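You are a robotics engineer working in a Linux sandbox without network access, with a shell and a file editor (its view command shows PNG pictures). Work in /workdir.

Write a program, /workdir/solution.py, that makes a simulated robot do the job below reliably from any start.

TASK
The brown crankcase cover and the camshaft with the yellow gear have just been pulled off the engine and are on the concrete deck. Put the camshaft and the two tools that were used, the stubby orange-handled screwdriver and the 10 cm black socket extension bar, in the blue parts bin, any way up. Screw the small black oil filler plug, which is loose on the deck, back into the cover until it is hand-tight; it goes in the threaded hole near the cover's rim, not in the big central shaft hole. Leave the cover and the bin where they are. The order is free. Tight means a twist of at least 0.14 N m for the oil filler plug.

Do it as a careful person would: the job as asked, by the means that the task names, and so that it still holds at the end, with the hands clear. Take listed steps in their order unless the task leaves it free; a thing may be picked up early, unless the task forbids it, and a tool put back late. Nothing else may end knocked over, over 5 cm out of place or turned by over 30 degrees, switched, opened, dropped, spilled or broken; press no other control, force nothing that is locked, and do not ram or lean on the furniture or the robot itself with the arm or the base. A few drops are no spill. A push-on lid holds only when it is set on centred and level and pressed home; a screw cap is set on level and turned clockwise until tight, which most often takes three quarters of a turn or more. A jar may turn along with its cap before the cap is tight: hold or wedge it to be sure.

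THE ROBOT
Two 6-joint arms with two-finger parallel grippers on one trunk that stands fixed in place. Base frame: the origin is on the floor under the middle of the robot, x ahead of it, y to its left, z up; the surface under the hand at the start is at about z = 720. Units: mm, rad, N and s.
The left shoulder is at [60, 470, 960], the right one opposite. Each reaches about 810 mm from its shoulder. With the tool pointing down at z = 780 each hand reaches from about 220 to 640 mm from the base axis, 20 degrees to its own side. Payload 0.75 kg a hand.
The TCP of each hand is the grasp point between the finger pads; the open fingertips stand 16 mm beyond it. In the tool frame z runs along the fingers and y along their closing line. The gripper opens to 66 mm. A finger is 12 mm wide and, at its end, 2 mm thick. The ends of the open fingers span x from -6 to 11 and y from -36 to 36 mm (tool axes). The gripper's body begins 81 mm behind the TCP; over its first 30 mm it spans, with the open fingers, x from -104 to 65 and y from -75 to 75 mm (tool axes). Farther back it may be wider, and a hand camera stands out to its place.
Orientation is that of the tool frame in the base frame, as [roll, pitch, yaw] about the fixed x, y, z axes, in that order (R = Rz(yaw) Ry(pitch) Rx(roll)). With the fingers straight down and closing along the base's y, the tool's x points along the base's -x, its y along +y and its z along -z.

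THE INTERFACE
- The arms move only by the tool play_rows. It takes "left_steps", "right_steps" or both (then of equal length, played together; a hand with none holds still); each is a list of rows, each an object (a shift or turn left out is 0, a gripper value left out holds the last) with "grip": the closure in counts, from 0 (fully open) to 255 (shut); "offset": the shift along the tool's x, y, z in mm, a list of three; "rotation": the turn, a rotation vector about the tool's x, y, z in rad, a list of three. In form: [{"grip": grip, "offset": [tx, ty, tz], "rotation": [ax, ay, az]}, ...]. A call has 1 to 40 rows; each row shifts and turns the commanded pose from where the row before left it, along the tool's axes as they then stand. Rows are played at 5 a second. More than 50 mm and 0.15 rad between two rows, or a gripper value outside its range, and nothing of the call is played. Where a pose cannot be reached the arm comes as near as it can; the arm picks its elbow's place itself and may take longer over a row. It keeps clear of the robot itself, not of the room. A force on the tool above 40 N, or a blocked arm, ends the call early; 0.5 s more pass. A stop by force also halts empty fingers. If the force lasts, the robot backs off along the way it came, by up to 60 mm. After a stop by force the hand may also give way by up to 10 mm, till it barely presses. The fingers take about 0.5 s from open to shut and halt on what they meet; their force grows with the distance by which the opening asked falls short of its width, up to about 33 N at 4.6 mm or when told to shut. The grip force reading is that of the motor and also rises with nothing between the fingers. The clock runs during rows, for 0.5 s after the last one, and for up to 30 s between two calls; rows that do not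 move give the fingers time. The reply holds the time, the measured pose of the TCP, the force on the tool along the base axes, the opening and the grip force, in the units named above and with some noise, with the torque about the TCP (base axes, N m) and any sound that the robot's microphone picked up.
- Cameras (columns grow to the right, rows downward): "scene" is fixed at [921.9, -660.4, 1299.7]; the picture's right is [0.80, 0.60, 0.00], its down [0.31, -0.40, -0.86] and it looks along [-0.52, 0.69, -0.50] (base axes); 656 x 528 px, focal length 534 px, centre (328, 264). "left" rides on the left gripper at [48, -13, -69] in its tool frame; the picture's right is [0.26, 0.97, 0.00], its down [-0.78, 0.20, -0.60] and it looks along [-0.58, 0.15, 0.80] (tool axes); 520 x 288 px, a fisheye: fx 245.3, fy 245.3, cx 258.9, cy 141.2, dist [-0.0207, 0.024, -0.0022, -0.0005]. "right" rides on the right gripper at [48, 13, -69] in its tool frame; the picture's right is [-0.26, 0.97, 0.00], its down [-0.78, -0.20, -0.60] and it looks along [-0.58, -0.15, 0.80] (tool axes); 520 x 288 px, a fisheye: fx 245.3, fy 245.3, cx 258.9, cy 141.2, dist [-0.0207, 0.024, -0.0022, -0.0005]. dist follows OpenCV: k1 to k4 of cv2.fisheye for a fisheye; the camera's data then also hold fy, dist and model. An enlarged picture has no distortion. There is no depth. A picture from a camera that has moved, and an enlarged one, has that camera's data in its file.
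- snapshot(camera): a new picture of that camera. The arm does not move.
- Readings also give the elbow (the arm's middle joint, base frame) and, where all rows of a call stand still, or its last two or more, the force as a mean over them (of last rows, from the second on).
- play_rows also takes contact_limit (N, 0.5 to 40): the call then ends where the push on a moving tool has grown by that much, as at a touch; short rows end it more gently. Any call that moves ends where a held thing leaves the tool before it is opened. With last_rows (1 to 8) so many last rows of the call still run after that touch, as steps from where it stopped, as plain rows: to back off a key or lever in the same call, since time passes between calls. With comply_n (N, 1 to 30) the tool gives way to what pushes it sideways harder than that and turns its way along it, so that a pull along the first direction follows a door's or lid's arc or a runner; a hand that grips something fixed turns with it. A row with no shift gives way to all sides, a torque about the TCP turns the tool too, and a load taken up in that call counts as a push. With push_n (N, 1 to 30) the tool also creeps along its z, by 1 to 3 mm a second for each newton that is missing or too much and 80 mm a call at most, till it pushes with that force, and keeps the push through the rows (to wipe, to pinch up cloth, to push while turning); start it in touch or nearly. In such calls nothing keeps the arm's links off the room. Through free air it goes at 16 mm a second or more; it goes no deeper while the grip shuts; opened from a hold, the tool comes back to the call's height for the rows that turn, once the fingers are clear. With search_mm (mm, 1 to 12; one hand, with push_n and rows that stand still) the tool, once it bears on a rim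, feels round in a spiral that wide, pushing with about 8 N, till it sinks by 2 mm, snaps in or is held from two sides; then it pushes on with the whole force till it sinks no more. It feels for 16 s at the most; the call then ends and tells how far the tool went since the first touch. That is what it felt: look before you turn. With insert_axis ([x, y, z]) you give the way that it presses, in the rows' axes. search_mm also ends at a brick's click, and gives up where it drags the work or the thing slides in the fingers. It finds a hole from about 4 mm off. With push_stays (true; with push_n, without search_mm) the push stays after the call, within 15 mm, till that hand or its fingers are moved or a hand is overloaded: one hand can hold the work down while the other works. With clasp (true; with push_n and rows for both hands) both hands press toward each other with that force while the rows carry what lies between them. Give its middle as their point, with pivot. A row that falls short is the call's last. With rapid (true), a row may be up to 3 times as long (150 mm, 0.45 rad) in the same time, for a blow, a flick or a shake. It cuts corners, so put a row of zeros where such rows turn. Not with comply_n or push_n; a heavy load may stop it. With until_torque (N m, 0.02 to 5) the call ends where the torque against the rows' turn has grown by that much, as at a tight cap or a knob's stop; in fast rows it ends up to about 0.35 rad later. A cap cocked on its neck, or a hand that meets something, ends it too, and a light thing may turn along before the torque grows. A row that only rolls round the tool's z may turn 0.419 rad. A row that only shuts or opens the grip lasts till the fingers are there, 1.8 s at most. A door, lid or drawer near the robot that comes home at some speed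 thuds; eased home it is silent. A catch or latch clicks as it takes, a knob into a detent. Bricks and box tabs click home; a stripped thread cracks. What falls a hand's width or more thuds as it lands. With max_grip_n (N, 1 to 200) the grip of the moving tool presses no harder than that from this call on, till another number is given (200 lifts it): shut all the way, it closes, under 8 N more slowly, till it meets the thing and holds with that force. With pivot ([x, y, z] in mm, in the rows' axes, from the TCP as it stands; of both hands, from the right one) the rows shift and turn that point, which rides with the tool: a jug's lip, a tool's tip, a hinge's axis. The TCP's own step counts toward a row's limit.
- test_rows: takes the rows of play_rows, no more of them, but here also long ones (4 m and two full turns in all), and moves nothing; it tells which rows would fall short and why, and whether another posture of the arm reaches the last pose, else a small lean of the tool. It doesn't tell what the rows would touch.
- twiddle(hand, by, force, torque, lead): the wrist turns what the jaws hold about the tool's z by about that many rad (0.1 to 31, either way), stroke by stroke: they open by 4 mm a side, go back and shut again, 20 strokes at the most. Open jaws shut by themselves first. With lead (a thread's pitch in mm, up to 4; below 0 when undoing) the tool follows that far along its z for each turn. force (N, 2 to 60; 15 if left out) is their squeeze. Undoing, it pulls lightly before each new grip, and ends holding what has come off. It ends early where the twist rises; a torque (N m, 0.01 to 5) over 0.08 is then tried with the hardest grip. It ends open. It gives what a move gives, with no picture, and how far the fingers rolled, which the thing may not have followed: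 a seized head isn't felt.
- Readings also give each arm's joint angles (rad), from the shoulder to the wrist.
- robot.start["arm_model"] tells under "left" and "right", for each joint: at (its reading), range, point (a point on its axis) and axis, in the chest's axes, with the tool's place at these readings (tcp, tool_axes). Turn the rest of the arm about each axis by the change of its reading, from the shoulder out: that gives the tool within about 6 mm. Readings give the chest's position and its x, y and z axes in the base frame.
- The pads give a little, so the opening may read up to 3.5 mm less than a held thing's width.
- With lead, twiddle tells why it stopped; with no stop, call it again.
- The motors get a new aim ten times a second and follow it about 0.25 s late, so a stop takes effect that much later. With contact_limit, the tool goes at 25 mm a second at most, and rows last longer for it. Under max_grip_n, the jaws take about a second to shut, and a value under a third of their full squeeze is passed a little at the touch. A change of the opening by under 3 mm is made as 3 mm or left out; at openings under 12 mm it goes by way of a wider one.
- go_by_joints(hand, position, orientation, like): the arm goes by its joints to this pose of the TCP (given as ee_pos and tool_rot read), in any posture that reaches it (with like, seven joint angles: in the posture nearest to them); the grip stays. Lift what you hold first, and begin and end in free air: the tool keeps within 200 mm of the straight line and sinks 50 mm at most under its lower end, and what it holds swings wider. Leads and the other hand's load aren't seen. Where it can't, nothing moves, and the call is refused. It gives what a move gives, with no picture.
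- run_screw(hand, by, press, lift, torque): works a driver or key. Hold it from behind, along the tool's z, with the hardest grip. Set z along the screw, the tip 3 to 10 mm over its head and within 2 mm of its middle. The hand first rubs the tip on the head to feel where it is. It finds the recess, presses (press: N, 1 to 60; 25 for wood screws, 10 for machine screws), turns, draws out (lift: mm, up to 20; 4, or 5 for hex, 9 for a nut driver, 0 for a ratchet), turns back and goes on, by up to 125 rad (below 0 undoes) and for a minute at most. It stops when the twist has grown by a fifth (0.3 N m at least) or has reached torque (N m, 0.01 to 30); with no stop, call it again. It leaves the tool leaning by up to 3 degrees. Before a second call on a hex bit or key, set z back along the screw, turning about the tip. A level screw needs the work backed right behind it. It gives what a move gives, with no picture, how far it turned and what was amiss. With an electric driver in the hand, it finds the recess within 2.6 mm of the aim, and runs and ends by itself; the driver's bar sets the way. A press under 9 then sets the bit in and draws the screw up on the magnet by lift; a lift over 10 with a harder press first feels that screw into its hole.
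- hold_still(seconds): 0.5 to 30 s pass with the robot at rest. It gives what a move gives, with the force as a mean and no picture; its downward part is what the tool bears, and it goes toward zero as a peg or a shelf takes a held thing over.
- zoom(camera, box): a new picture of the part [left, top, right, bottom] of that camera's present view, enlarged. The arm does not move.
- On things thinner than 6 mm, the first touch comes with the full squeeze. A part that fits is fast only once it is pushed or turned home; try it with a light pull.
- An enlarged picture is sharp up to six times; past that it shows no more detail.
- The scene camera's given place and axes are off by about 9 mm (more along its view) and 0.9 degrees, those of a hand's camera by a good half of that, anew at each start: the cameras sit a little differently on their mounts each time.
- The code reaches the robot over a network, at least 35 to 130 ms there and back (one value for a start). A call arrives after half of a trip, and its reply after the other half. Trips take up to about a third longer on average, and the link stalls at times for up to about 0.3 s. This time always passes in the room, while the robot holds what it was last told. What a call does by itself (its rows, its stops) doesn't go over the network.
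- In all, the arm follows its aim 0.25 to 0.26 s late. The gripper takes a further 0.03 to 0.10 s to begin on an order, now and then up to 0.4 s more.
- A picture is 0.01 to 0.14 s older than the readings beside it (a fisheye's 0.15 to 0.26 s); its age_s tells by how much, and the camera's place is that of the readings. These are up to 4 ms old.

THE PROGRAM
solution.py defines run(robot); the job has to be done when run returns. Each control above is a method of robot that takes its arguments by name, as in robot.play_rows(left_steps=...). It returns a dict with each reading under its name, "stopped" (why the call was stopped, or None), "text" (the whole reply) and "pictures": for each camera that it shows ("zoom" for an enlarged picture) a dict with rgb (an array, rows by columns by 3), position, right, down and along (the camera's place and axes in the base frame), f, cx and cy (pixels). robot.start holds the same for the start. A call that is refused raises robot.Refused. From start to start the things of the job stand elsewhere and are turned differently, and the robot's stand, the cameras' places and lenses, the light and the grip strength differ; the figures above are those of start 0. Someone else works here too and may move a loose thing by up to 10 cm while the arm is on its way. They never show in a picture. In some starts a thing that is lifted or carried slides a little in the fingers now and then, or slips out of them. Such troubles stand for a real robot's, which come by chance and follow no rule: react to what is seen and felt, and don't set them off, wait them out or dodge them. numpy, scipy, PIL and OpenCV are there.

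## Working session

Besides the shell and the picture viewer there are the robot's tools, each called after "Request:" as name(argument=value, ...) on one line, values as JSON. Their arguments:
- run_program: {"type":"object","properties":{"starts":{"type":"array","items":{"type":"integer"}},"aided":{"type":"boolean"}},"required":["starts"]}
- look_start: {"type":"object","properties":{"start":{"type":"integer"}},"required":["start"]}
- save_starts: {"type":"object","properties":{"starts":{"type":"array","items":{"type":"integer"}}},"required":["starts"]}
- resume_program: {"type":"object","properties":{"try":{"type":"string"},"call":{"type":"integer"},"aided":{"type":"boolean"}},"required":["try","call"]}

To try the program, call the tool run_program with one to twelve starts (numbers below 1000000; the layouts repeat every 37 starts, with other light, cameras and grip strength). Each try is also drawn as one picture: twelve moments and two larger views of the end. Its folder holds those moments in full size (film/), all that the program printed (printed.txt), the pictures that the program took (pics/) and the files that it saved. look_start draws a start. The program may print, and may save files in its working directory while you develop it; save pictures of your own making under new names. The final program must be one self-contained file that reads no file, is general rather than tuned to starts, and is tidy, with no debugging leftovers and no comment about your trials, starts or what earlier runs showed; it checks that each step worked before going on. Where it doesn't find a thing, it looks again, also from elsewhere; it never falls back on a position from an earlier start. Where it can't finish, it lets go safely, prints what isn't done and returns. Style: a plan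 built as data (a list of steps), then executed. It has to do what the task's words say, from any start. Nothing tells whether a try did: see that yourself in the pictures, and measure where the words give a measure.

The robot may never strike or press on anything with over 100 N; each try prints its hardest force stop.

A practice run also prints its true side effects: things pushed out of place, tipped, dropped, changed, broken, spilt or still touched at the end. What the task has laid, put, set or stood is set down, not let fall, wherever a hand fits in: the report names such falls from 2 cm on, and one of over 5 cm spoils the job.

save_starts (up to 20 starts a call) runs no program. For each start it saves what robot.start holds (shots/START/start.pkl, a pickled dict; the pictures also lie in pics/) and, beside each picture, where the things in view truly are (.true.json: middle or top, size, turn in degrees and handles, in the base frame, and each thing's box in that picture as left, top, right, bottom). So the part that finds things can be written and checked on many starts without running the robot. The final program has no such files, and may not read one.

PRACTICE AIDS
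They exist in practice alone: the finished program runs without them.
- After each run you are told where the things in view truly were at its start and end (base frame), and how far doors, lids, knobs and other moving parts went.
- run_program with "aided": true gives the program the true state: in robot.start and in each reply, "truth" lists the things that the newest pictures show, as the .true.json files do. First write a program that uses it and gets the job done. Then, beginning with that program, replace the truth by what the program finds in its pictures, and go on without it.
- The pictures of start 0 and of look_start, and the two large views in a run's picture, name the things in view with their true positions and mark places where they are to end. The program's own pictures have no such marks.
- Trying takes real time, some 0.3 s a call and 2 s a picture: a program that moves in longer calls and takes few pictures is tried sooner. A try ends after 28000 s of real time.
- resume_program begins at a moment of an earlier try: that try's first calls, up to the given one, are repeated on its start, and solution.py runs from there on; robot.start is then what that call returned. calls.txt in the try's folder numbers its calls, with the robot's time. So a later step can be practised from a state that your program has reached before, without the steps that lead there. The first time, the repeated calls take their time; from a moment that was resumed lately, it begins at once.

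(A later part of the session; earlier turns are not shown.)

```bash
cd /workdir && wc -l src/*.py && cat src/g_steps.py
```

```text
   280 src/a_geom.py
   231 src/b_arm.py
   171 src/c_vision.py
   179 src/d_things.py
   189 src/e_space.py
   217 src/f_cell.py
   491 src/g_steps.py
    68 src/h_run.py
    29 src/x_cell.py
    86 src/x_dbg.py
    29 src/x_exp1.py
     4 src/x_exp10.py
    14 src/x_exp11.py
     8 src/x_exp12.py
    10 src/x_exp13.py
    20 src/x_exp14.py
    17 src/x_exp15.py
    12 src/x_exp16.py
    12 src/x_exp17.py
    41 src/x_exp2.py
     8 src/x_exp3.py
    12 src/x_exp4.py
    12 src/x_exp5.py
     7 src/x_exp6.py
     8 src/x_exp7.py
    25 src/x_exp8.py
    31 src/x_exp9.py
     0 src/x_none.py
    13 src/x_res.py
  2224 total


# ---------------------------------------------------------------- picking and placing

def bin_site(cell, thing):
    tub = cell.things["bin"]
    return Site(tub.pose.shifted(BIN_FLOOR * UP), BIN_AREA, (0, 45) if thing.upright else (0, -45), False, tub)


def hole_site(cell, _):
    cover = cell.things["cover"]
    return Site(cover.pose.shifted(THREAD_START * UP), (0, 0), (0, 0), True, cover)


def deck_site(cell, goal):
    """Free deck from where the arm that is nearest to the goal can take a thing any way round."""
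    side = 1 if goal.spot.p[1] > 0 else -1
    return Site(Pose([430, 0, DECK]), (200, 420), (-60, 200 * side), goal.upright, None, cell.deck)


def best_move(cell, thing, site, arms):
    """The best move by any of the arms; it is sought again while no easy one has turned up."""
    near = [arm for arm in arms
            if max(np.linalg.norm((point - arm.shoulder)[:2]) for point in (thing.centre, site.spot.p)) < 790]
    moves = []
    for _ in range(3):
        moves += filter(None, [plan_move(arm, thing, site, cell.bodies(thing)) for arm in near])
        if any(move.cost < 14 for move in moves):
            break
    return min(moves, key=lambda move: move.cost, default=None)


def hover_for(cell, arm, grasp):
    """A pose short of the grasp, with room round it, from which the camera sees the thing."""
    options = [grasp.shifted(up * UP - back * grasp.R[:, 2])
               for up, back in ((25, 45), (50, 45), (60, 20), (85, 45), (120, 45))]
    options = [pose for pose in options if arm.joints_for(pose) is not None] or options
    return options[np.argmax(np.minimum(cell.room(arm, options), 15))]


def pick(cell, thing, move):
    """Look at the thing from close by, take it and see that it is held."""
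    arm, before, width = move.arm, thing.pose, thing.hold.width
    station = before.inverse()(move.grasp([PAD_MIDDLE, 0, 8])) * UP
    cell.make_way(arm)
    arm.grip(max(width + 18, 40))
    cell.travel(arm, hover_for(cell, arm, move.grasp))
    cell.rest()
    if not cell.confirm(thing, [arm.look(thing.centre, thing.radius + 20)]):
        raise Trouble(f"the {thing.name} is no longer where it was")
    swing = 0.0 if thing.hold.spin > 1 else turn_vector(thing.pose.R @ before.R.T)[2]
    grasp = move.grasp.turned(swing * UP, before(station)).shifted(thing.pose(station) - before(station))
    arm.grip(width + 18)
    arm.follow([grasp.shifted(32 * UP), grasp.shifted(20 * UP)])
    arm.settle(grasp.shifted(20 * UP), 2.5, tries=3)
    arm.follow([grasp], pace=6)
    arm.settle(grasp, 1.5)
    trace("at grasp", arm.hand, arm.pose.p - grasp.p, "lean", np.degrees(np.arccos(-grasp.R[2, 2])).round())
    arm.grip(0)
    if abs(arm.opening - width) > 5:
        thing.lost = True
        arm.grip(width + 18)
        raise Trouble(f"the fingers did not close on the {thing.name} as planned")
    held = arm.pose.inverse() @ thing.pose
    arm.load, arm.held = thing, held.shifted(held(station) * (0, -1, 0))
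    arm.follow([grasp.shifted(30 * UP)], pace=8)
    cell.check_load(arm)


def mouth_of(holder):
    """The layer, middle and radius of what takes a thing: the bin, or the cover's filler hole."""
    points = holder.pose(np.vstack(holder.layers[0][1]))
    return holder.layers[:1], points.mean(0), np.linalg.norm(points - points.mean(0), axis=1).max()


def glance(cell, arm, holder):
    """Tell whether the holder is in its place, as far as the hand sees it from where it is."""
    layers, middle, radius = mouth_of(holder)
    views = [arm.look(middle, radius + 15)]
< truncated lines 179-261 >
... site_for) if direct else None
        if place:
            return arm, place
        put_on_deck(cell, arm, deck_site(cell, site))
    raise Trouble(f"no way was found to take the {thing.name} to its place")


# ---------------------------------------------------------------- screwing

# The plug's foot enters the hole by one edge, is pushed to the wall and righted. For each stage:
# its tilt, its place toward the low edge and over the rim, and the pace.
ENTRY = [(0.21, -2.5, 6, 8), (0.21, -2.5, -1, 2), (0.21, 4, -4, 1.5), (0.0, 0, -10, 5)]
# Ways to tilt it, from the way the hand leans; best is sideways and not away from the shoulder.
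ENTRY_WAYS = np.radians(range(-135, 181, 45))
FORK = (0, 0, 12)   # the middle of the pads' hold on the tab, in the tool frame
ROLL_END, ROLL_STEP = 2.95, 0.22
LIGHT_SQUEEZE, STALL_TWIST = 6, 0.31
FIRM_STROKE = np.radians([3, 6, 9, 12])
TIGHT_TWIST, TURNED_ALONG = 0.3, np.radians(3)
SEATED = 2.0


def enter_hole(cell, arm, place, way):
    """Slip the held plug into the hole with its low edge this way; gives the last pose if it went in."""
    foot, rim = arm.held.p, cell.things["cover"].pose(BOSS_TOP * UP)
    upright = place.turned(cross((place @ arm.held).R[:, 2], UP), place(foot))
    low, space = level(heading(place.R[:, 2]) + way), Space(cell.bodies())
    give = (np.linalg.norm((rim - arm.shoulder)[:2]) / 170) ** 2   # the arm is stiff near its base

    def pose_for(tilt, along, up):
        spot = rim + along * low + up * UP
        return upright.shifted(spot - upright(foot)).turned(tilt * cross(UP, low), spot)

    def height():
        return arm.pose(foot)[2] - rim[2]

    poses = [pose_for(*stage[:3]) for stage in ENTRY]
    if any(arm.joints_for(pose, extra=-0.1) is None or space.hand_gaps(pose, arm.opening).min() < 3 for pose in poses):
        return None
    arm.follow(poses[:1], ENTRY[0][3])
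    arm.settle(poses[0], 1.0, foot)
    for tilt, along, up, pace in ENTRY[1:] + 4 * ENTRY[-1:]:
        depth = max(up, min(height(), 1) - give)
        arm.follow([pose_for(tilt, along, depth)], pace, free=False)
        trace("  stage", round(depth, 1), arm.pose(foot) - rim, arm.reading("ft_force"))
        if depth == ENTRY[-1][2]:
            break
    trace("entry", np.degrees(way), arm.pose(foot) - rim, "lean", np.degrees(np.arccos(-place.R[2, 2])).round(), truth(cell))
    if height() < -4:
        return poses[-1]
    arm.follow([poses[-1].shifted(32 * UP)], pace=5)
    cell.check_load(arm)
    if not glance(cell, arm, cell.things["cover"]):
        raise Trouble("the filler hole is not where it was")
    return None


def fit_plug(views, plug, cover):
    """The pose of the plug, straight or askew in the hole, and the share of its head's outline found."""
    head = [("grey", plug.body[1:])]

    def best_fit(height, tilts, freedom):
        return max((fit_outline(views, head, Pose(cover.pose(height * UP), turn(tilt) @ yaw_turn(yaw)),
                                [6, 6, 4, freedom, freedom, 0.5], 7)
                    for tilt in tilts for yaw in np.arange(0, np.pi, 0.4)), key=lambda fit: fit[1])

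    straight = best_fit(THREAD_END + 2, [np.zeros(3)], 0.01)
    if straight[1] > 0.85:
        return straight
    askew = best_fit(BOSS_TOP - 5, [0.3 * level(way) for way in np.arange(4) * np.pi / 2], 0.2)
    trace("  askew", round(straight[1], 2), round(askew[1], 2), np.degrees(np.arccos(askew[0].R[2, 2])).round())
    return askew if askew[1] > straight[1] + 0.08 else straight


def plug_in_hole(cell):
    plug = cell.things["plug"]
    place = cell.things["cover"].pose.inverse()(plug.pose.p)
    return (not plug.lost and plug.pose.R[2, 2] > 0.99 and np.hypot(*place[:2]) < 5
            and THREAD_END - 4 < place[2] < (THREAD_START + BOSS_TOP) / 2)


def sight_plug(cell, arm):
    """Look for the plug at the hole; tells whether it stands straight in it."""
    plug, cover = cell.things["plug"], cell.things["cover"]
    for again in (False, True):
        if again:
            cell.find(cover)
        views = cell.views_of(arm, cover.pose((BOSS_TOP + 15) * UP), 24, 70, 3, slant=0.65)
        pose, share = fit_plug(views, plug, cover)
        trace("plug", round(share, 2), "yaw", np.degrees(heading(pose.R[:, 0])).round(), pose.p - cover.pose.p - THREAD_END * UP, truth(cell))
        plug.lost = share < 0.65
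        if not plug.lost:
            plug.pose = pose
            if pose.R[2, 2] > 0.99 and pose.p[2] < cover.pose.p[2] + THREAD_START + 3:
                cover.pose = cover.pose.shifted((pose.p - cover.pose.p) * (1, 1, 0))
            break
    return plug_in_hole(cell)


def straddle(plug, lean, lean_to, depth, height):
    """Tool pose astride the tab: its axis crosses the plug's at a height over the flange."""
    z = pointing_down(plug.pose.p, 0.0, lean, lean_to).R[:, 2]
    y = unit(cross(plug.pose.R[:, 0], z))
    y = y * np.sign(cross(y, z) @ -level(lean_to))
    return Pose(plug.pose((FLANGE_TOP + height) * UP) + (depth - FINGER_END) * z, np.c_[cross(y, z), y, z])


def drawn_back(tool):
    return tool.shifted(-24 * tool.R[:, 2])


def can_approach(arm, tool):
    return arm.joints_for(drawn_back(tool), extra=0.05) is not None


def span_on_tab(tool):
    """The opening that the tab takes up; it grows as the closing line slants."""
    return TAB_THICKNESS + 1.5 + 12 * abs(tool.R[2, 1])


def engage(cell, arm, tool, force):
    """Slip the fingers over the tab and shut them."""
    cell.make_way(arm)
    arm.grip(span_on_tab(tool) + 12)
    cell.travel(arm, drawn_back(tool))
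    arm.settle(drawn_back(tool), 2.0, tries=3)
    cell.things["plug"].lost = True
    arm.follow([tool], pace=5)
    arm.settle(tool, 1.0, FORK, tries=8)
    trace("engaged", arm.pose([0, 0, 12]) - tool([0, 0, 12]), "lean", np.degrees(np.arccos(min(1, -tool.R[2, 2]))).round(), "skew", round(tool.R[2, 1], 2))
    if np.linalg.norm(arm.pose(FORK) - tool(FORK)) > 4.5:
        raise Trouble("the fingers did not get over the plug's tab")
    arm.bear_down(0.35)
    arm.grip(0, force)


def disengage(cell, arm):
    """Let go of the tab, draw back and see that the plug stands in its hole."""
    arm.grip(max(span_on_tab(arm.pose), arm.opening) + 9)
    if arm.adrift:
        arm.jump(arm.q)
    arm.follow([drawn_back(arm.pose)], pace=6, free=False)
    if not sight_plug(cell, arm):
        raise Trouble("the plug has come out of its hole")


def room_on_tab(space, tools):
    return min(space.hand_gaps(tool, span_on_tab(tool) + 2, landing=0.0).min() for tool in tools)


def wrist_rolls(cell, arm):
    """Ways to roll the wrist astride the tab by up to half a turn: each one's cost and joint angles.

    A roll ends where the next one can start with the closing line level.
    """
    plug, clockwise = cell.things["plug"], -arm.side * ROLL_JOINT
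    space, leans = Space(cell.bodies(plug)), np.radians(range(0, 60, 2))
    for lean, lean_to, flip in itertools.product(leans, (arm.bearing(plug.centre), np.pi), (0, np.pi)):
        tool = straddle(plug, lean, lean_to, 8.5 - 7.5 * lean, 12 + 2 * lean).nudged([0, 0, 0, 0, 0, flip])
        q = arm.joints_for(tool, extra=0.15)
        if q is not None:
            first = (q @ clockwise + ROLL_END + 0.25) % np.pi - ROLL_END - 0.25
            for start, end, drawback in ((max(first, -ROLL_END), 0.35, 0), (first + np.pi, ROLL_END, 3)):
                angles = np.linspace(start, end, max(int((end - start) / ROLL_STEP) + 2, 1))
                rolls = [q + (angle - q @ clockwise) * clockwise for angle in angles]
                room = room_on_tab(space, map(arm.tool_at, rolls))
                if room > LEAST_ROOM and end - start > 0.3 and can_approach(arm, arm.tool_at(rolls[0])):
                    yield 12 * lean + drawback - min(room, 10) - 8 * min(q[2], 1), rolls


def best_roll(cell, arms):
    options = [(cost, arm, rolls) for arm in arms for cost, rolls in wrist_rolls(cell, arm)]
    if not options:
        raise Trouble("no hand can get at the plug")
    return min(options, key=lambda option: option[0])[1:]


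def spin_plug(cell, arm):
    """Run the plug in by one roll of the wrist; tells whether it stopped following.

    The fingers squeeze the tab lightly and work as a universal joint, so the hand may lean.
    A plug that stands fast prises them apart.
    """
    plug = cell.things["plug"]
    before, (_, rolls) = plug.pose, best_roll(cell, [arm])
    engage(cell, arm, arm.tool_at(rolls[0]), LIGHT_SQUEEZE)
    tips, twists = arm.pose(FORK), [0.0]
    for step in np.diff(rolls, axis=0):
        stopped = arm.play([arm.aim + step / 2, arm.aim + step, arm.aim + step])
        twists.append(arm.twist)
        stalled = arm.opening > span_on_tab(arm.pose) + 2.7 or min(twists[-2:]) > STALL_TWIST
        trace("  spin", round(arm.q[5], 1), "tw", round(arm.twist, 2), "w", round(arm.opening - span_on_tab(arm.pose), 1), arm.pose([0, 0, 12]) - tips, truth(cell))
        if stopped or stalled or arm.opening < 3 or np.linalg.norm(arm.pose(FORK) - tips) > 8:
            break
    rolled = abs((arm.q - rolls[0]) @ ROLL_JOINT)
    disengage(cell, arm)
    followed = abs(wrap(heading(plug.pose.R[:, 0]) - heading(before.R[:, 0]), np.pi))
    return stalled or (0.6 < rolled < 2.5 and followed < 0.15)


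def firm_grip(cell, arm):
    """A tool pose on the tab, as square to it as can be, from which a firm stroke can be made."""
    plug, options = cell.things["plug"], []
    for lean, aside in itertools.product(np.radians(range(0, 64, 3)), np.radians(range(0, 360, 10))):
        lean_to = heading(plug.pose.R[:, 0]) + aside
        skew = abs(straddle(plug, lean, lean_to, 0, 0).R[2, 1])
        tool = straddle(plug, lean, lean_to, 7 - 7 * skew, 3 + 7 * np.cos(lean) + 8.5 * np.sin(lean))
        for tool in (tool, tool.nudged([0, 0, 0, 0, 0, np.pi])):
            ends = (tool, tool.turned(-FIRM_STROKE[-1] * UP, plug.pose.p))
            options.append((max(strain(arm, end) for end in ends) + 60 * skew + tool.R[2, 0], ends))
    space = Space(cell.bodies(plug))
    for _, ends in sorted(options, key=lambda option: option[0]):
        reached = all(arm.joints_for(end, extra=0.15) is not None for end in ends) and can_approach(arm, ends[0])
        if reached and room_on_tab(space, ends) > LEAST_ROOM:
            return ends[0]
    raise Trouble(f"the {arm.hand} arm cannot get a firm grip on the plug")


def firm_stroke(cell, arm):
    """Turn the plug a short way about its own axis with the full grip; tells whether it felt tight.

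    The twist is read in two ways and the lower counts. A slanted grip adds to it, so it needs more.
    """
    axis, tool = cell.things["plug"].pose.p, firm_grip(cell, arm)
    engage(cell, arm, tool, 200)
    grasp = arm.pose
    for angle in FIRM_STROKE:
        arm.follow([grasp.turned(-angle * UP, axis).shifted(-UP)], pace=5, free=False)
        cell.rest()
        twist = min(arm.twist / -grasp.R[2, 2], arm.reading("moment")[2])
        trace("  tighten", np.degrees(angle).round(), np.degrees(turn_vector(arm.pose.R @ grasp.R.T)), "T", round(arm.twist / -grasp.R[2, 2], 2), "M", arm.reading("moment"), "w", arm.opening, truth(cell))
        tight = twist > TIGHT_TWIST + min(0.4 * abs(tool.R[2, 1]), 0.12)
        if tight:
            print(f"The plug stands fast against {twist:.2f} N m.")
            break
    disengage(cell, arm)
    return tight


def tighten_plug(cell, arm):
    """Make firm strokes till the plug feels tight or the heavy cover begins to turn along with it."""
    cover = cell.things["cover"]
    cell.find(cover)
    for _ in range(3):
        before = cover.pose
        if firm_stroke(cell, arm):
            return True
        cell.find(cover)
        trace("  cover turned", np.degrees(turn_vector(cover.pose.R @ before.R.T)), cover.pose.p - before.p, truth(cell))
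        if turn_vector(before.R @ cover.pose.R.T)[2] > TURNED_ALONG:
            print("The plug stands so fast that the cover turns with it.")
            return True
    return False


# ---------------------------------------------------------------- steps

def survey(cell):
    """Calibrate both arms on the deck's texture and find the things."""
    views = cell.sweep(SURVEY)
    errors = calibrate({arm.hand: arm.chain for arm in cell.arms}, views)
    for arm in cell.arms:
        arm.errors = errors[arm.hand]
    for poses in ([], FURTHER_SURVEY):
        views += cell.sweep(poses)
        if all([cell.recognise(thing, views) for thing in cell.things.values() if thing.lost]):
            break
    feet = np.vstack([thing.pose(thing.corners) for thing in cell.things.values() if thing.pose] or [NOTHING])
    if len(feet):
        cell.deck = ConvexHull(feet[feet[:, 2] < DECK + 10, :2]).equations + (0, 0, 25)


def make_sure_of(cell, *names):
    for name in names:
        if cell.things[name].lost:
            cell.find(cell.things[name])


def put_in_bin(cell, name):
    make_sure_of(cell, "bin", name)
    thing = cell.things[name]
    if cell.in_bin(thing):
        return
    arm, place = bring(cell, thing, bin_site)
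    set_down(cell, arm, place, bin_site(cell, thing))
    if not cell.look_in_bin(thing):
        cell.recognise(thing, cell.sweep(SURVEY[::2]))
    if not cell.in_bin(thing):
        raise Trouble(f"the {name} did not stay in the bin")


def insert_plug(cell):
    plug, cover = cell.things["plug"], cell.things["cover"]
    make_sure_of(cell, "cover")
    holder = next((arm for arm in cell.arms if arm.load is plug), None)
    at_hole = plug.pose and not holder and np.linalg.norm((plug.centre - cover.pose.p)[:2]) < 50
    if at_hole and (plug_in_hole(cell) or sight_plug(cell, cell.nearest_arm(cover.pose.p))):
        return
    if plug.lost or not at_hole:
        make_sure_of(cell, "plug")
        sight(cell, holder or cell.nearest_arm(cover.pose.p), cover)
    arm, place = bring(cell, plug, hole_site)
    askew = heading(place.R[:, 2]) - arm.bearing(place.p)
    for way in sorted(ENTRY_WAYS, key=lambda way: abs(abs(way) - np.pi / 2) + 0.7 * np.cos(askew + way)):
        home = enter_hole(cell, arm, place, way)
        if home:
            let_go(cell, arm, home, hole_site(cell, plug))
            if not sight_plug(cell, arm):
                raise Trouble("the plug does not stand straight in its hole")
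            return
    raise Trouble("the plug did not go into its hole")


def screw_plug(cell):
    insert_plug(cell)
    plug, cover = cell.things["plug"], cell.things["cover"]
    arm, _ = best_roll(cell, cell.arms)
    if arm is not cell.nearest_arm(plug.centre) and not sight_plug(cell, arm):
        raise Trouble("the plug is not in its hole")
    for _ in range(14):
        if spin_plug(cell, arm) and tighten_plug(cell, arm):
            if plug.pose.p[2] > cover.pose.p[2] + THREAD_END + SEATED:
                raise Trouble("the plug binds before it is seated")
            return
    raise Trouble("the plug did not come tight")


def clear_hands(cell):
    for arm in cell.arms:
        cell.park(arm)
```

```bash
cd /workdir && sed -n 68,160p src/g_steps.py; cat src/h_run.py
```

```text
def mouth_of(holder):
    """The layer, middle and radius of what takes a thing: the bin, or the cover's filler hole."""
    points = holder.pose(np.vstack(holder.layers[0][1]))
    return holder.layers[:1], points.mean(0), np.linalg.norm(points - points.mean(0), axis=1).max()


def glance(cell, arm, holder):
    """Tell whether the holder is in its place, as far as the hand sees it from where it is."""
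    layers, middle, radius = mouth_of(holder)
    views = [arm.look(middle, radius + 15)]
    return not in_view(views, layers, holder.pose) or cell.confirm(holder, views, layers)


def sight(cell, arm, holder):
    """Measure the holder's place from several sides."""
    for _ in range(2):
        layers, middle, radius = mouth_of(holder)
        if cell.confirm(holder, cell.views_of(arm, middle, radius + 7, 70 + 0.55 * radius, 3), layers):
            return
        cell.find(holder)
    raise Trouble(f"the {holder.name} could not be measured")


def carry_over(cell, arm, site_for):
    """Bring the load over its site and give the pose that sets it down, or None if there is none."""
    thing, sighted = arm.load, False
    for _ in range(5):
        site = site_for(cell, thing)
        move = best_move(cell, thing, site, [arm])
        if move is None:
            return None
        cell.travel(arm, move.place.shifted(clearing_height(site) * UP))
        foot = (move.place @ arm.held)(thing.corners)[:, 2].min()
        slid = cell.check_load(arm)
        if site.holder and not sighted and not glance(cell, arm, site.holder):
            sight(cell, arm, site.holder)
            sighted = True
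        elif slid < 4:
            sag = foot - (move.place @ arm.held)(thing.corners)[:, 2].min()
            return move.place.shifted(site_for(cell, thing).spot.p - site.spot.p + sag * UP)
    raise Trouble(f"the {thing.name} keeps sliding in the fingers")


def let_go(cell, arm, place, site):
    """Open the fingers where the load now is and draw the hand up from the place."""
    thing = arm.load
    thing.pose, arm.load = arm.pose @ arm.held, None
    if not thing.upright:
        thing.pose = thing.set_down(yaw_turn(heading(thing.pose.R[:, 2])) @ thing.rests[-1].R,
                                    np.r_[thing.centre[:2], site.spot.p[2]])
    arm.grip(arm.opening + 13)
    cell.rest()
    arm.follow([place.shifted(25 * UP)], pace=8, free=False)
    arm.follow([place.shifted(clearing_height(site) * UP)])


def set_down(cell, arm, place, site):
    """Lower the load till it bears on the site, as far as the hand has room, and let go of it."""
    spare = Space(cell.bodies()).hand_gaps(place, arm.opening + 13).min() - LEAST_ROOM
    arm.follow([place.shifted(15 * UP)], pace=15)
    arm.settle(place.shifted(15 * UP), 2.5, tries=3)
    arm.follow([place.shifted(-np.clip(spare, 1, 2 if arm.load.upright else 6) * UP)], pace=4, free=False)
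    trace("at place", arm.pose.p - place.p, "spare", round(spare), "lean", np.degrees(np.arccos(-place.R[2, 2])).round(), "foot, middle", (place @ arm.held)(arm.load.corners)[:, 2].min().round() - site.spot.p[2].round(), (place @ arm.held)(arm.load.middle)[2].round() - site.spot.p[2].round())
    let_go(cell, arm, place, site)


def put_on_deck(cell, arm, site):
    thing, place = arm.load, carry_over(cell, arm, lambda *_: site)
    if place is None:
        raise Trouble(f"no free place for the {thing.name}")
    set_down(cell, arm, place, site)
    cell.find(thing)


def bring(cell, thing, site_for):
    """Take the thing over its site, by way of the deck if no one grip will do.

    Gives the arm and the pose that sets the thing down.
    """
    for _ in range(4):
        arm = next((arm for arm in cell.arms if arm.load is thing), None)
        site = site_for(cell, thing)
        direct = thing.upright or not site.upright
        if arm is None:
            move = best_move(cell, thing, site, cell.arms) if direct else None
            direct, move = bool(move), move or best_move(cell, thing, deck_site(cell, site), cell.arms)
            if move is None:
                thing.lost = True
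                raise Trouble(f"no hand can take the {thing.name} where it lies")
            arm = move.arm
            pick(cell, thing, move)


# ---------------------------------------------------------------- the plan

Step = namedtuple("Step", "aim action arguments", defaults=((),))
PLAN = [
    Step("survey the deck", survey),
    Step("put the extension bar in the bin", put_in_bin, ("bar",)),
    Step("put the screwdriver in the bin", put_in_bin, ("screwdriver",)),
    Step("put the camshaft in the bin", put_in_bin, ("camshaft",)),
    Step("set the filler plug in its hole", insert_plug),
    Step("screw the filler plug tight", screw_plug),
    Step("move the hands clear", clear_hands),
]
ATTEMPTS = 5


def attempt(cell, action, *arguments):
    """Run an action; gives what went wrong, or None."""
    try:
        action(cell, *arguments)
    except (Trouble, cell.robot.Refused) as trouble:
        return trouble
    return None


def back_off(cell, arm):
    """Draw a low hand straight up, so that what follows starts in free air."""
    loaded = cell.feel_load(arm)
    if arm.pose.p[2] < DECK + 180:
        if not loaded:
            arm.grip(min(arm.opening + 12, FULL_OPENING))
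        arm.jump(arm.q)
        ways = [arm.pose.shifted(height * UP) for height in (140, 90, 60, 30)]
        arm.follow([next((way for way in ways if arm.joints_for(way) is not None), drawn_back(arm.pose))], pace=10)


def unload(cell, arm):
    """Set down what the hand still holds: on free deck, or else straight below."""
    if arm.load:
        attempt(cell, put_on_deck, arm, deck_site(cell, Site(arm.pose, (0, 0), (0, 0))))
    if arm.load:
        height = arm.pose(arm.held(arm.load.corners))[:, 2].min() - DECK
        attempt(cell, lambda _: arm.follow([arm.pose.shifted(-height * UP)], pace=5, free=False))
        arm.load.lost, arm.load = True, None
        attempt(cell, back_off, arm)


def run(robot):
    cell, undone = Cell(robot), []
    for step in PLAN:
        for _ in range(ATTEMPTS):
            trouble = attempt(cell, step.action, *step.arguments)
            if trouble is None:
                print(f"Done: {step.aim}.")
                break
            print(f"Trouble ({step.aim}): {trouble}.")
            for arm in cell.arms:
                attempt(cell, back_off, arm)
        else:
            undone.append(step.aim)
            for arm in cell.arms:
                unload(cell, arm)
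            if step.action is survey:
                undone = [step.aim for step in PLAN]
                break
        trace("STEP", step.aim, checkpoint(cell, PLAN.index(step)))
    print("NOT done: " + "; ".join(undone) + "." if undone else "The job is done.")
```

```bash
cd /workdir && cat src/b_arm.py
```

```text
# ---------------------------------------------------------------- arms

WIDE_BOX = [80, 0, 440, 150]
FULL_OPENING = 66.0
JOINT_PACE = np.array([0.045, 0.045, 0.06, 0.09, 0.09, 0.12])
SETTLING = np.diag([1, 1, 0.6, 70, 70, 40])
SHOULDER_JOINT, ROLL_JOINT = np.eye(6)[[1, 5]]
PLATE_FRONT, PLATE_HEIGHTS = 182.0, (880.0, 912.0)


def joint_line(start, end):
    return np.linspace(start, end, int(np.abs((end - start) / JOINT_PACE).max()) + 2)[1:]


class Arm:
    """One arm, moved in calibrated coordinates with its joints' friction allowed for."""

    def __init__(self, cell, hand):
        self.cell, self.robot, self.hand = cell, cell.robot, hand
        self.side = 1 if hand == "left" else -1
        self.chain = Chain(cell.robot.start, hand)
        self.errors = np.zeros(len(ERROR_SPREAD))
        self.lens = cell.robot.start["pictures"][hand]
        axes = np.c_[self.lens["right"], self.lens["down"], self.lens["along"]]
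        self.mount = self.read_pose().inverse() @ Pose(self.lens["position"], axes)
        self.drift, self.stickiness = np.zeros(6), np.ones(6)
        self.aim, self.adrift = self.q, True
        self.least_bend = 0.6
        self.load = self.held = None

    def reading(self, name):
        return self.cell.state[f"{self.hand}_{name}"]

    def read_pose(self):
        return Pose(self.reading("ee_pos"), Rotation.from_euler("xyz", self.reading("tool_rot")).as_matrix())

    @property
    def q(self):
        """Joint angles, refined by the tool's pose, which is read more finely."""
        return self.chain.inverse(self.read_pose(), np.array(self.reading("joint angles"))[Chain.JOINTS])[0]

    @property
    def shoulder(self):
        return self.chain.shoulder + self.errors[6:9]

    @property
    def pose(self):
        return self.tool_at(self.q)

    @property
    def twist(self):
        """Torque against a clockwise roll of the hand."""
        return -np.dot(self.reading("moment"), self.pose.R[:, 2])

    @property
    def opening(self):
        return self.reading("grip_width")

    def tool_at(self, q):
        return true_foot(self.chain, self.errors) @ self.chain.forward(q + self.errors[:6])

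    def camera_at(self, tool):
        return (tool @ self.mount).nudged(self.errors[11:])

    def bearing(self, point):
        return heading(point - self.shoulder)

    def joints_for(self, goal, near=None, extra=0.0):
        """Joint readings that put the tool at the goal with the elbow bent this much extra, or None."""
        if near is None:
            out = self.bearing(goal.p)
            roll = wrap(heading(goal.R[:, 1]) - np.pi / 2 - out)
            near = np.array([-self.side * out, 0.4, 1.3, 0.0, 1.2, self.side * roll])
        goal = true_foot(self.chain, self.errors).inverse() @ goal
        q, miss = self.chain.inverse(goal, near + self.errors[:6])
        q, spare = q - self.errors[:6], 0.036 + 0.06 * extra
        inside = np.all((q > self.chain.limits[:, 0] + spare) & (q < self.chain.limits[:, 1] - spare))
        return q if miss < 0.1 and inside and q[2] > self.least_bend + extra and q[4] > 3 * spare else None

    def reach(self, goal, near=None, extra=0.0):
        q = self.joints_for(goal, near, extra)
        if q is None:
            raise Trouble(f"the {self.hand} arm cannot reach {goal.p.round()}")
        return q

    def band(self, q):
        """Middle and half width of the range in which a joint's aim leaves it at rest."""
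        wrist = self.chain.links(q)[1][4]
        stretch = np.linalg.norm((wrist - self.chain.shoulder)[:2]) / 100 - 4.5
        middle = np.array([0.5, -21.5 - 5.6 * stretch, -6, 0, 0, 1])
        half = np.array([2.5, 18 + 2 * stretch, 6, 2, 3.5, 3])
        return 1e-3 * middle + self.drift, 1e-3 * half * self.stickiness

    def aim_for(self, q, slack):
        """The aim that holds the joints at q; slack is -1 or 1 for a joint that moves."""
        middle, half = self.band(q)
        return q + middle + half * slack

    def learn(self, slack):
        """Correct the band from how far the joints that have just moved trail their aim."""
        middle, half = self.band(self.q)
        surprise = np.where(np.abs(slack) == 1, np.clip(self.aim - self.q - middle - half * slack, -0.01, 0.01), 0)
        self.drift += 0.4 * surprise
        self.stickiness = np.clip(self.stickiness * (1 + 0.15 * slack * surprise / half), 0.4, 2.5)

    def jump(self, q):
        """Go by the joints, through free air; this also ties the robot's commanded pose to the aim."""
        self.aim = self.aim_for(q, np.clip((q - self.q) / 0.02, -1, 1))
        pose = self.chain.forward(self.aim)
        self.adrift = bool(self.cell.call("go_by_joints", hand=self.hand, position=pose.p.tolist(),
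                                          orientation=Rotation.from_matrix(pose.R).as_euler("xyz").tolist(),
                                          like=np.insert(self.aim, 2, 0.0).tolist()))

    def play(self, aims):
        """Play rows that lead through the given joint aims; tells why they were stopped."""
        rows, last = [], self.chain.forward(self.aim)
        for aim in aims:
            start, end = last, self.chain.forward(aim)
            shift, angle = start.gap(end)
            parts = int(max(shift / 45, angle / 0.14)) + 1
            for k in range(parts):
                pose = start.toward(end, (k + 1) / parts)
                step = last.inverse() @ pose
                rows.append({"offset": step.p.tolist(), "rotation": turn_vector(step.R).tolist()})
                last = pose
        self.aim = aims[-1]
        for first in range(0, len(rows), 40):
            stopped = self.cell.call("play_rows", **{f"{self.hand}_steps": rows[first:first + 40]})
            if stopped:
                self.aim, self.adrift = self.q, True
                return stopped
        return None

    def lead(self, path, free=True):
        """Lead the joints along a path of joint angles; free tells that nothing is touched."""
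        q, aims = self.q, []
        middle, half = self.band(q)
        slack = np.clip((self.aim - q - middle) / half, -1, 1)
        for ahead in path:
            slack, q = np.clip(slack + (ahead - q) / 0.0015, -1, 1), ahead
            aims.append(self.aim_for(q, slack))
        stopped = self.play(aims + aims[-1:])
        if stopped:
            if self.q[2] < self.least_bend + 0.4:   # in a stretched arm, friction alone can read as a hard push
                self.least_bend = min(self.least_bend + 0.08, 0.84)
            raise Trouble(f"the {self.hand} arm was stopped: {stopped}")
        if free:
            self.learn(slack * (np.abs(path[-1] - path[max(-len(path), -4)]) > 0.005))

    def line(self, q, goals, pace):
        """Joint angles from q along straight lines through the goals, pace mm apart."""
        path, last = [q], self.tool_at(q)
        for goal in goals:
            shift, angle = last.gap(goal)
            parts = int(max(shift, 200 * angle) / pace) + 1
            for k in range(parts):
                path.append(self.reach(last.toward(goal, (k + 1) / parts), path[-1], extra=-0.3))
            last = goal
        return path[1:]

    def follow(self, goals, pace=20.0, free=True):
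        self.lead(self.line(self.q, goals, pace), free)

    def ways_up(self, q):
        """Paths that raise the hand from q, straight up or by the shoulder; the first one stays put."""
        ways = [[q]]
        for angle, height in ((0.15, 60), (0.3, 130), (0.5, 200)):
            if q[1] - angle > self.chain.limits[1, 0] + 0.07:
                ways.append([q, *joint_line(q, q - angle * SHOULDER_JOINT)])
            with contextlib.suppress(Trouble):
                ways.append([q, *self.line(q, [self.tool_at(q).shifted(height * UP)], 20.0)])
        return ways

    def bear_down(self, share):
        """Take the strain off the joints, so that they do not creep, but for a light push down by the shoulder."""
        self.play([self.aim_for(self.q, share * SHOULDER_JOINT)] * 2)

    def settle(self, goal, tolerance=1.0, tip=(0, 0, 0), tries=4):
        """Work a point of the tool onto its goal, moving as few joints as will do; each try asks for less."""
        for tried in range(tries):
            pose, (_, points, axes) = self.pose, self.chain.links(self.q + self.errors[:6])
            error = SETTLING @ np.r_[goal(tip) - pose(tip), turn_vector(goal.R @ pose.R.T)]
            if np.linalg.norm(error) < tolerance * (1 + 0.25 * tried):
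                return
            J = SETTLING @ np.vstack([np.cross(axes, pose(tip) - points).T, axes.T])
            options = []
            for moving in itertools.product((0.0, 1.0), repeat=6):
                step = np.linalg.lstsq(J * moving, error, rcond=None)[0] * moving
                jitter = 0.0017 * np.linalg.norm(J * moving)
                options.append((np.hypot(np.linalg.norm(J @ step - error), jitter) + 20 * np.abs(step).max(), step))
            step = min(options[1:], key=lambda option: option[0])[1]
            middle, half = self.band(self.q)
            way = np.sign(step)
            lag = np.maximum(way * (self.aim - self.q - middle), 0.8 * half)
            self.play([np.where(way == 0, self.aim, self.q + step + middle + way * lag)] * 2)

    def grip(self, opening, force=200):
        closure = int(round(255 * (1 - opening / FULL_OPENING)))
        self.cell.call("play_rows", **{f"{self.hand}_steps": [{"grip": closure}]}, max_grip_n=force)

    def in_the_way(self, with_load=True):
        """The parts, in the tool frame, that block the camera's view."""
        return fingers(self.opening) + [self.held(part) for part in (self.load.body if self.load and with_load else [])]

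    def visible(self, groups):
        """For each group of points in the tool frame, the share that the camera sees."""
        view = View(self.lens)
        view.pose = self.camera_at(Pose([0, 0, 0]))
        return view.sample(1 - draw_parts(view, self.in_the_way()), groups, cv2.INTER_NEAREST).mean(1)

    def look(self, target=None, radius=0.0, at_load=False):
        """A wide view, or an enlarged one of a ball round the target."""
        box = WIDE_BOX
        if target is not None:
            local = self.camera_at(self.pose).inverse()(target)
            angle = np.arctan2(np.hypot(*local[:2]), local[2])
            middle = self.lens["f"] * angle * unit(local[:2]) + [self.lens["cx"], self.lens["cy"]]
            half = max(self.lens["f"] * np.arctan(radius / np.linalg.norm(local)), 35)
            size = self.lens["rgb"].shape[1::-1]
            box = np.r_[np.clip(middle - half, 0, np.subtract(size, 20)), np.clip(middle + half, 20, size)]
        reply = self.robot.zoom(camera=self.hand, box=[int(edge) for edge in box])
        view = View(reply["pictures"]["zoom"], self.hand, self.q)
        view.pose = true_camera(self.chain, self.errors, view)
        hidden = draw_parts(view, map(self.pose, self.in_the_way(not at_load)))
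        pixels = np.dstack(np.indices(hidden.shape)[::-1])
        for z in PLATE_HEIGHTS:
            hidden |= (view.pose.p[2] > z) & (view.on_plane(pixels, z)[..., 0] < PLATE_FRONT)
        view.clear = 1 - cv2.dilate(hidden, np.ones((5, 5)))
        return view
```

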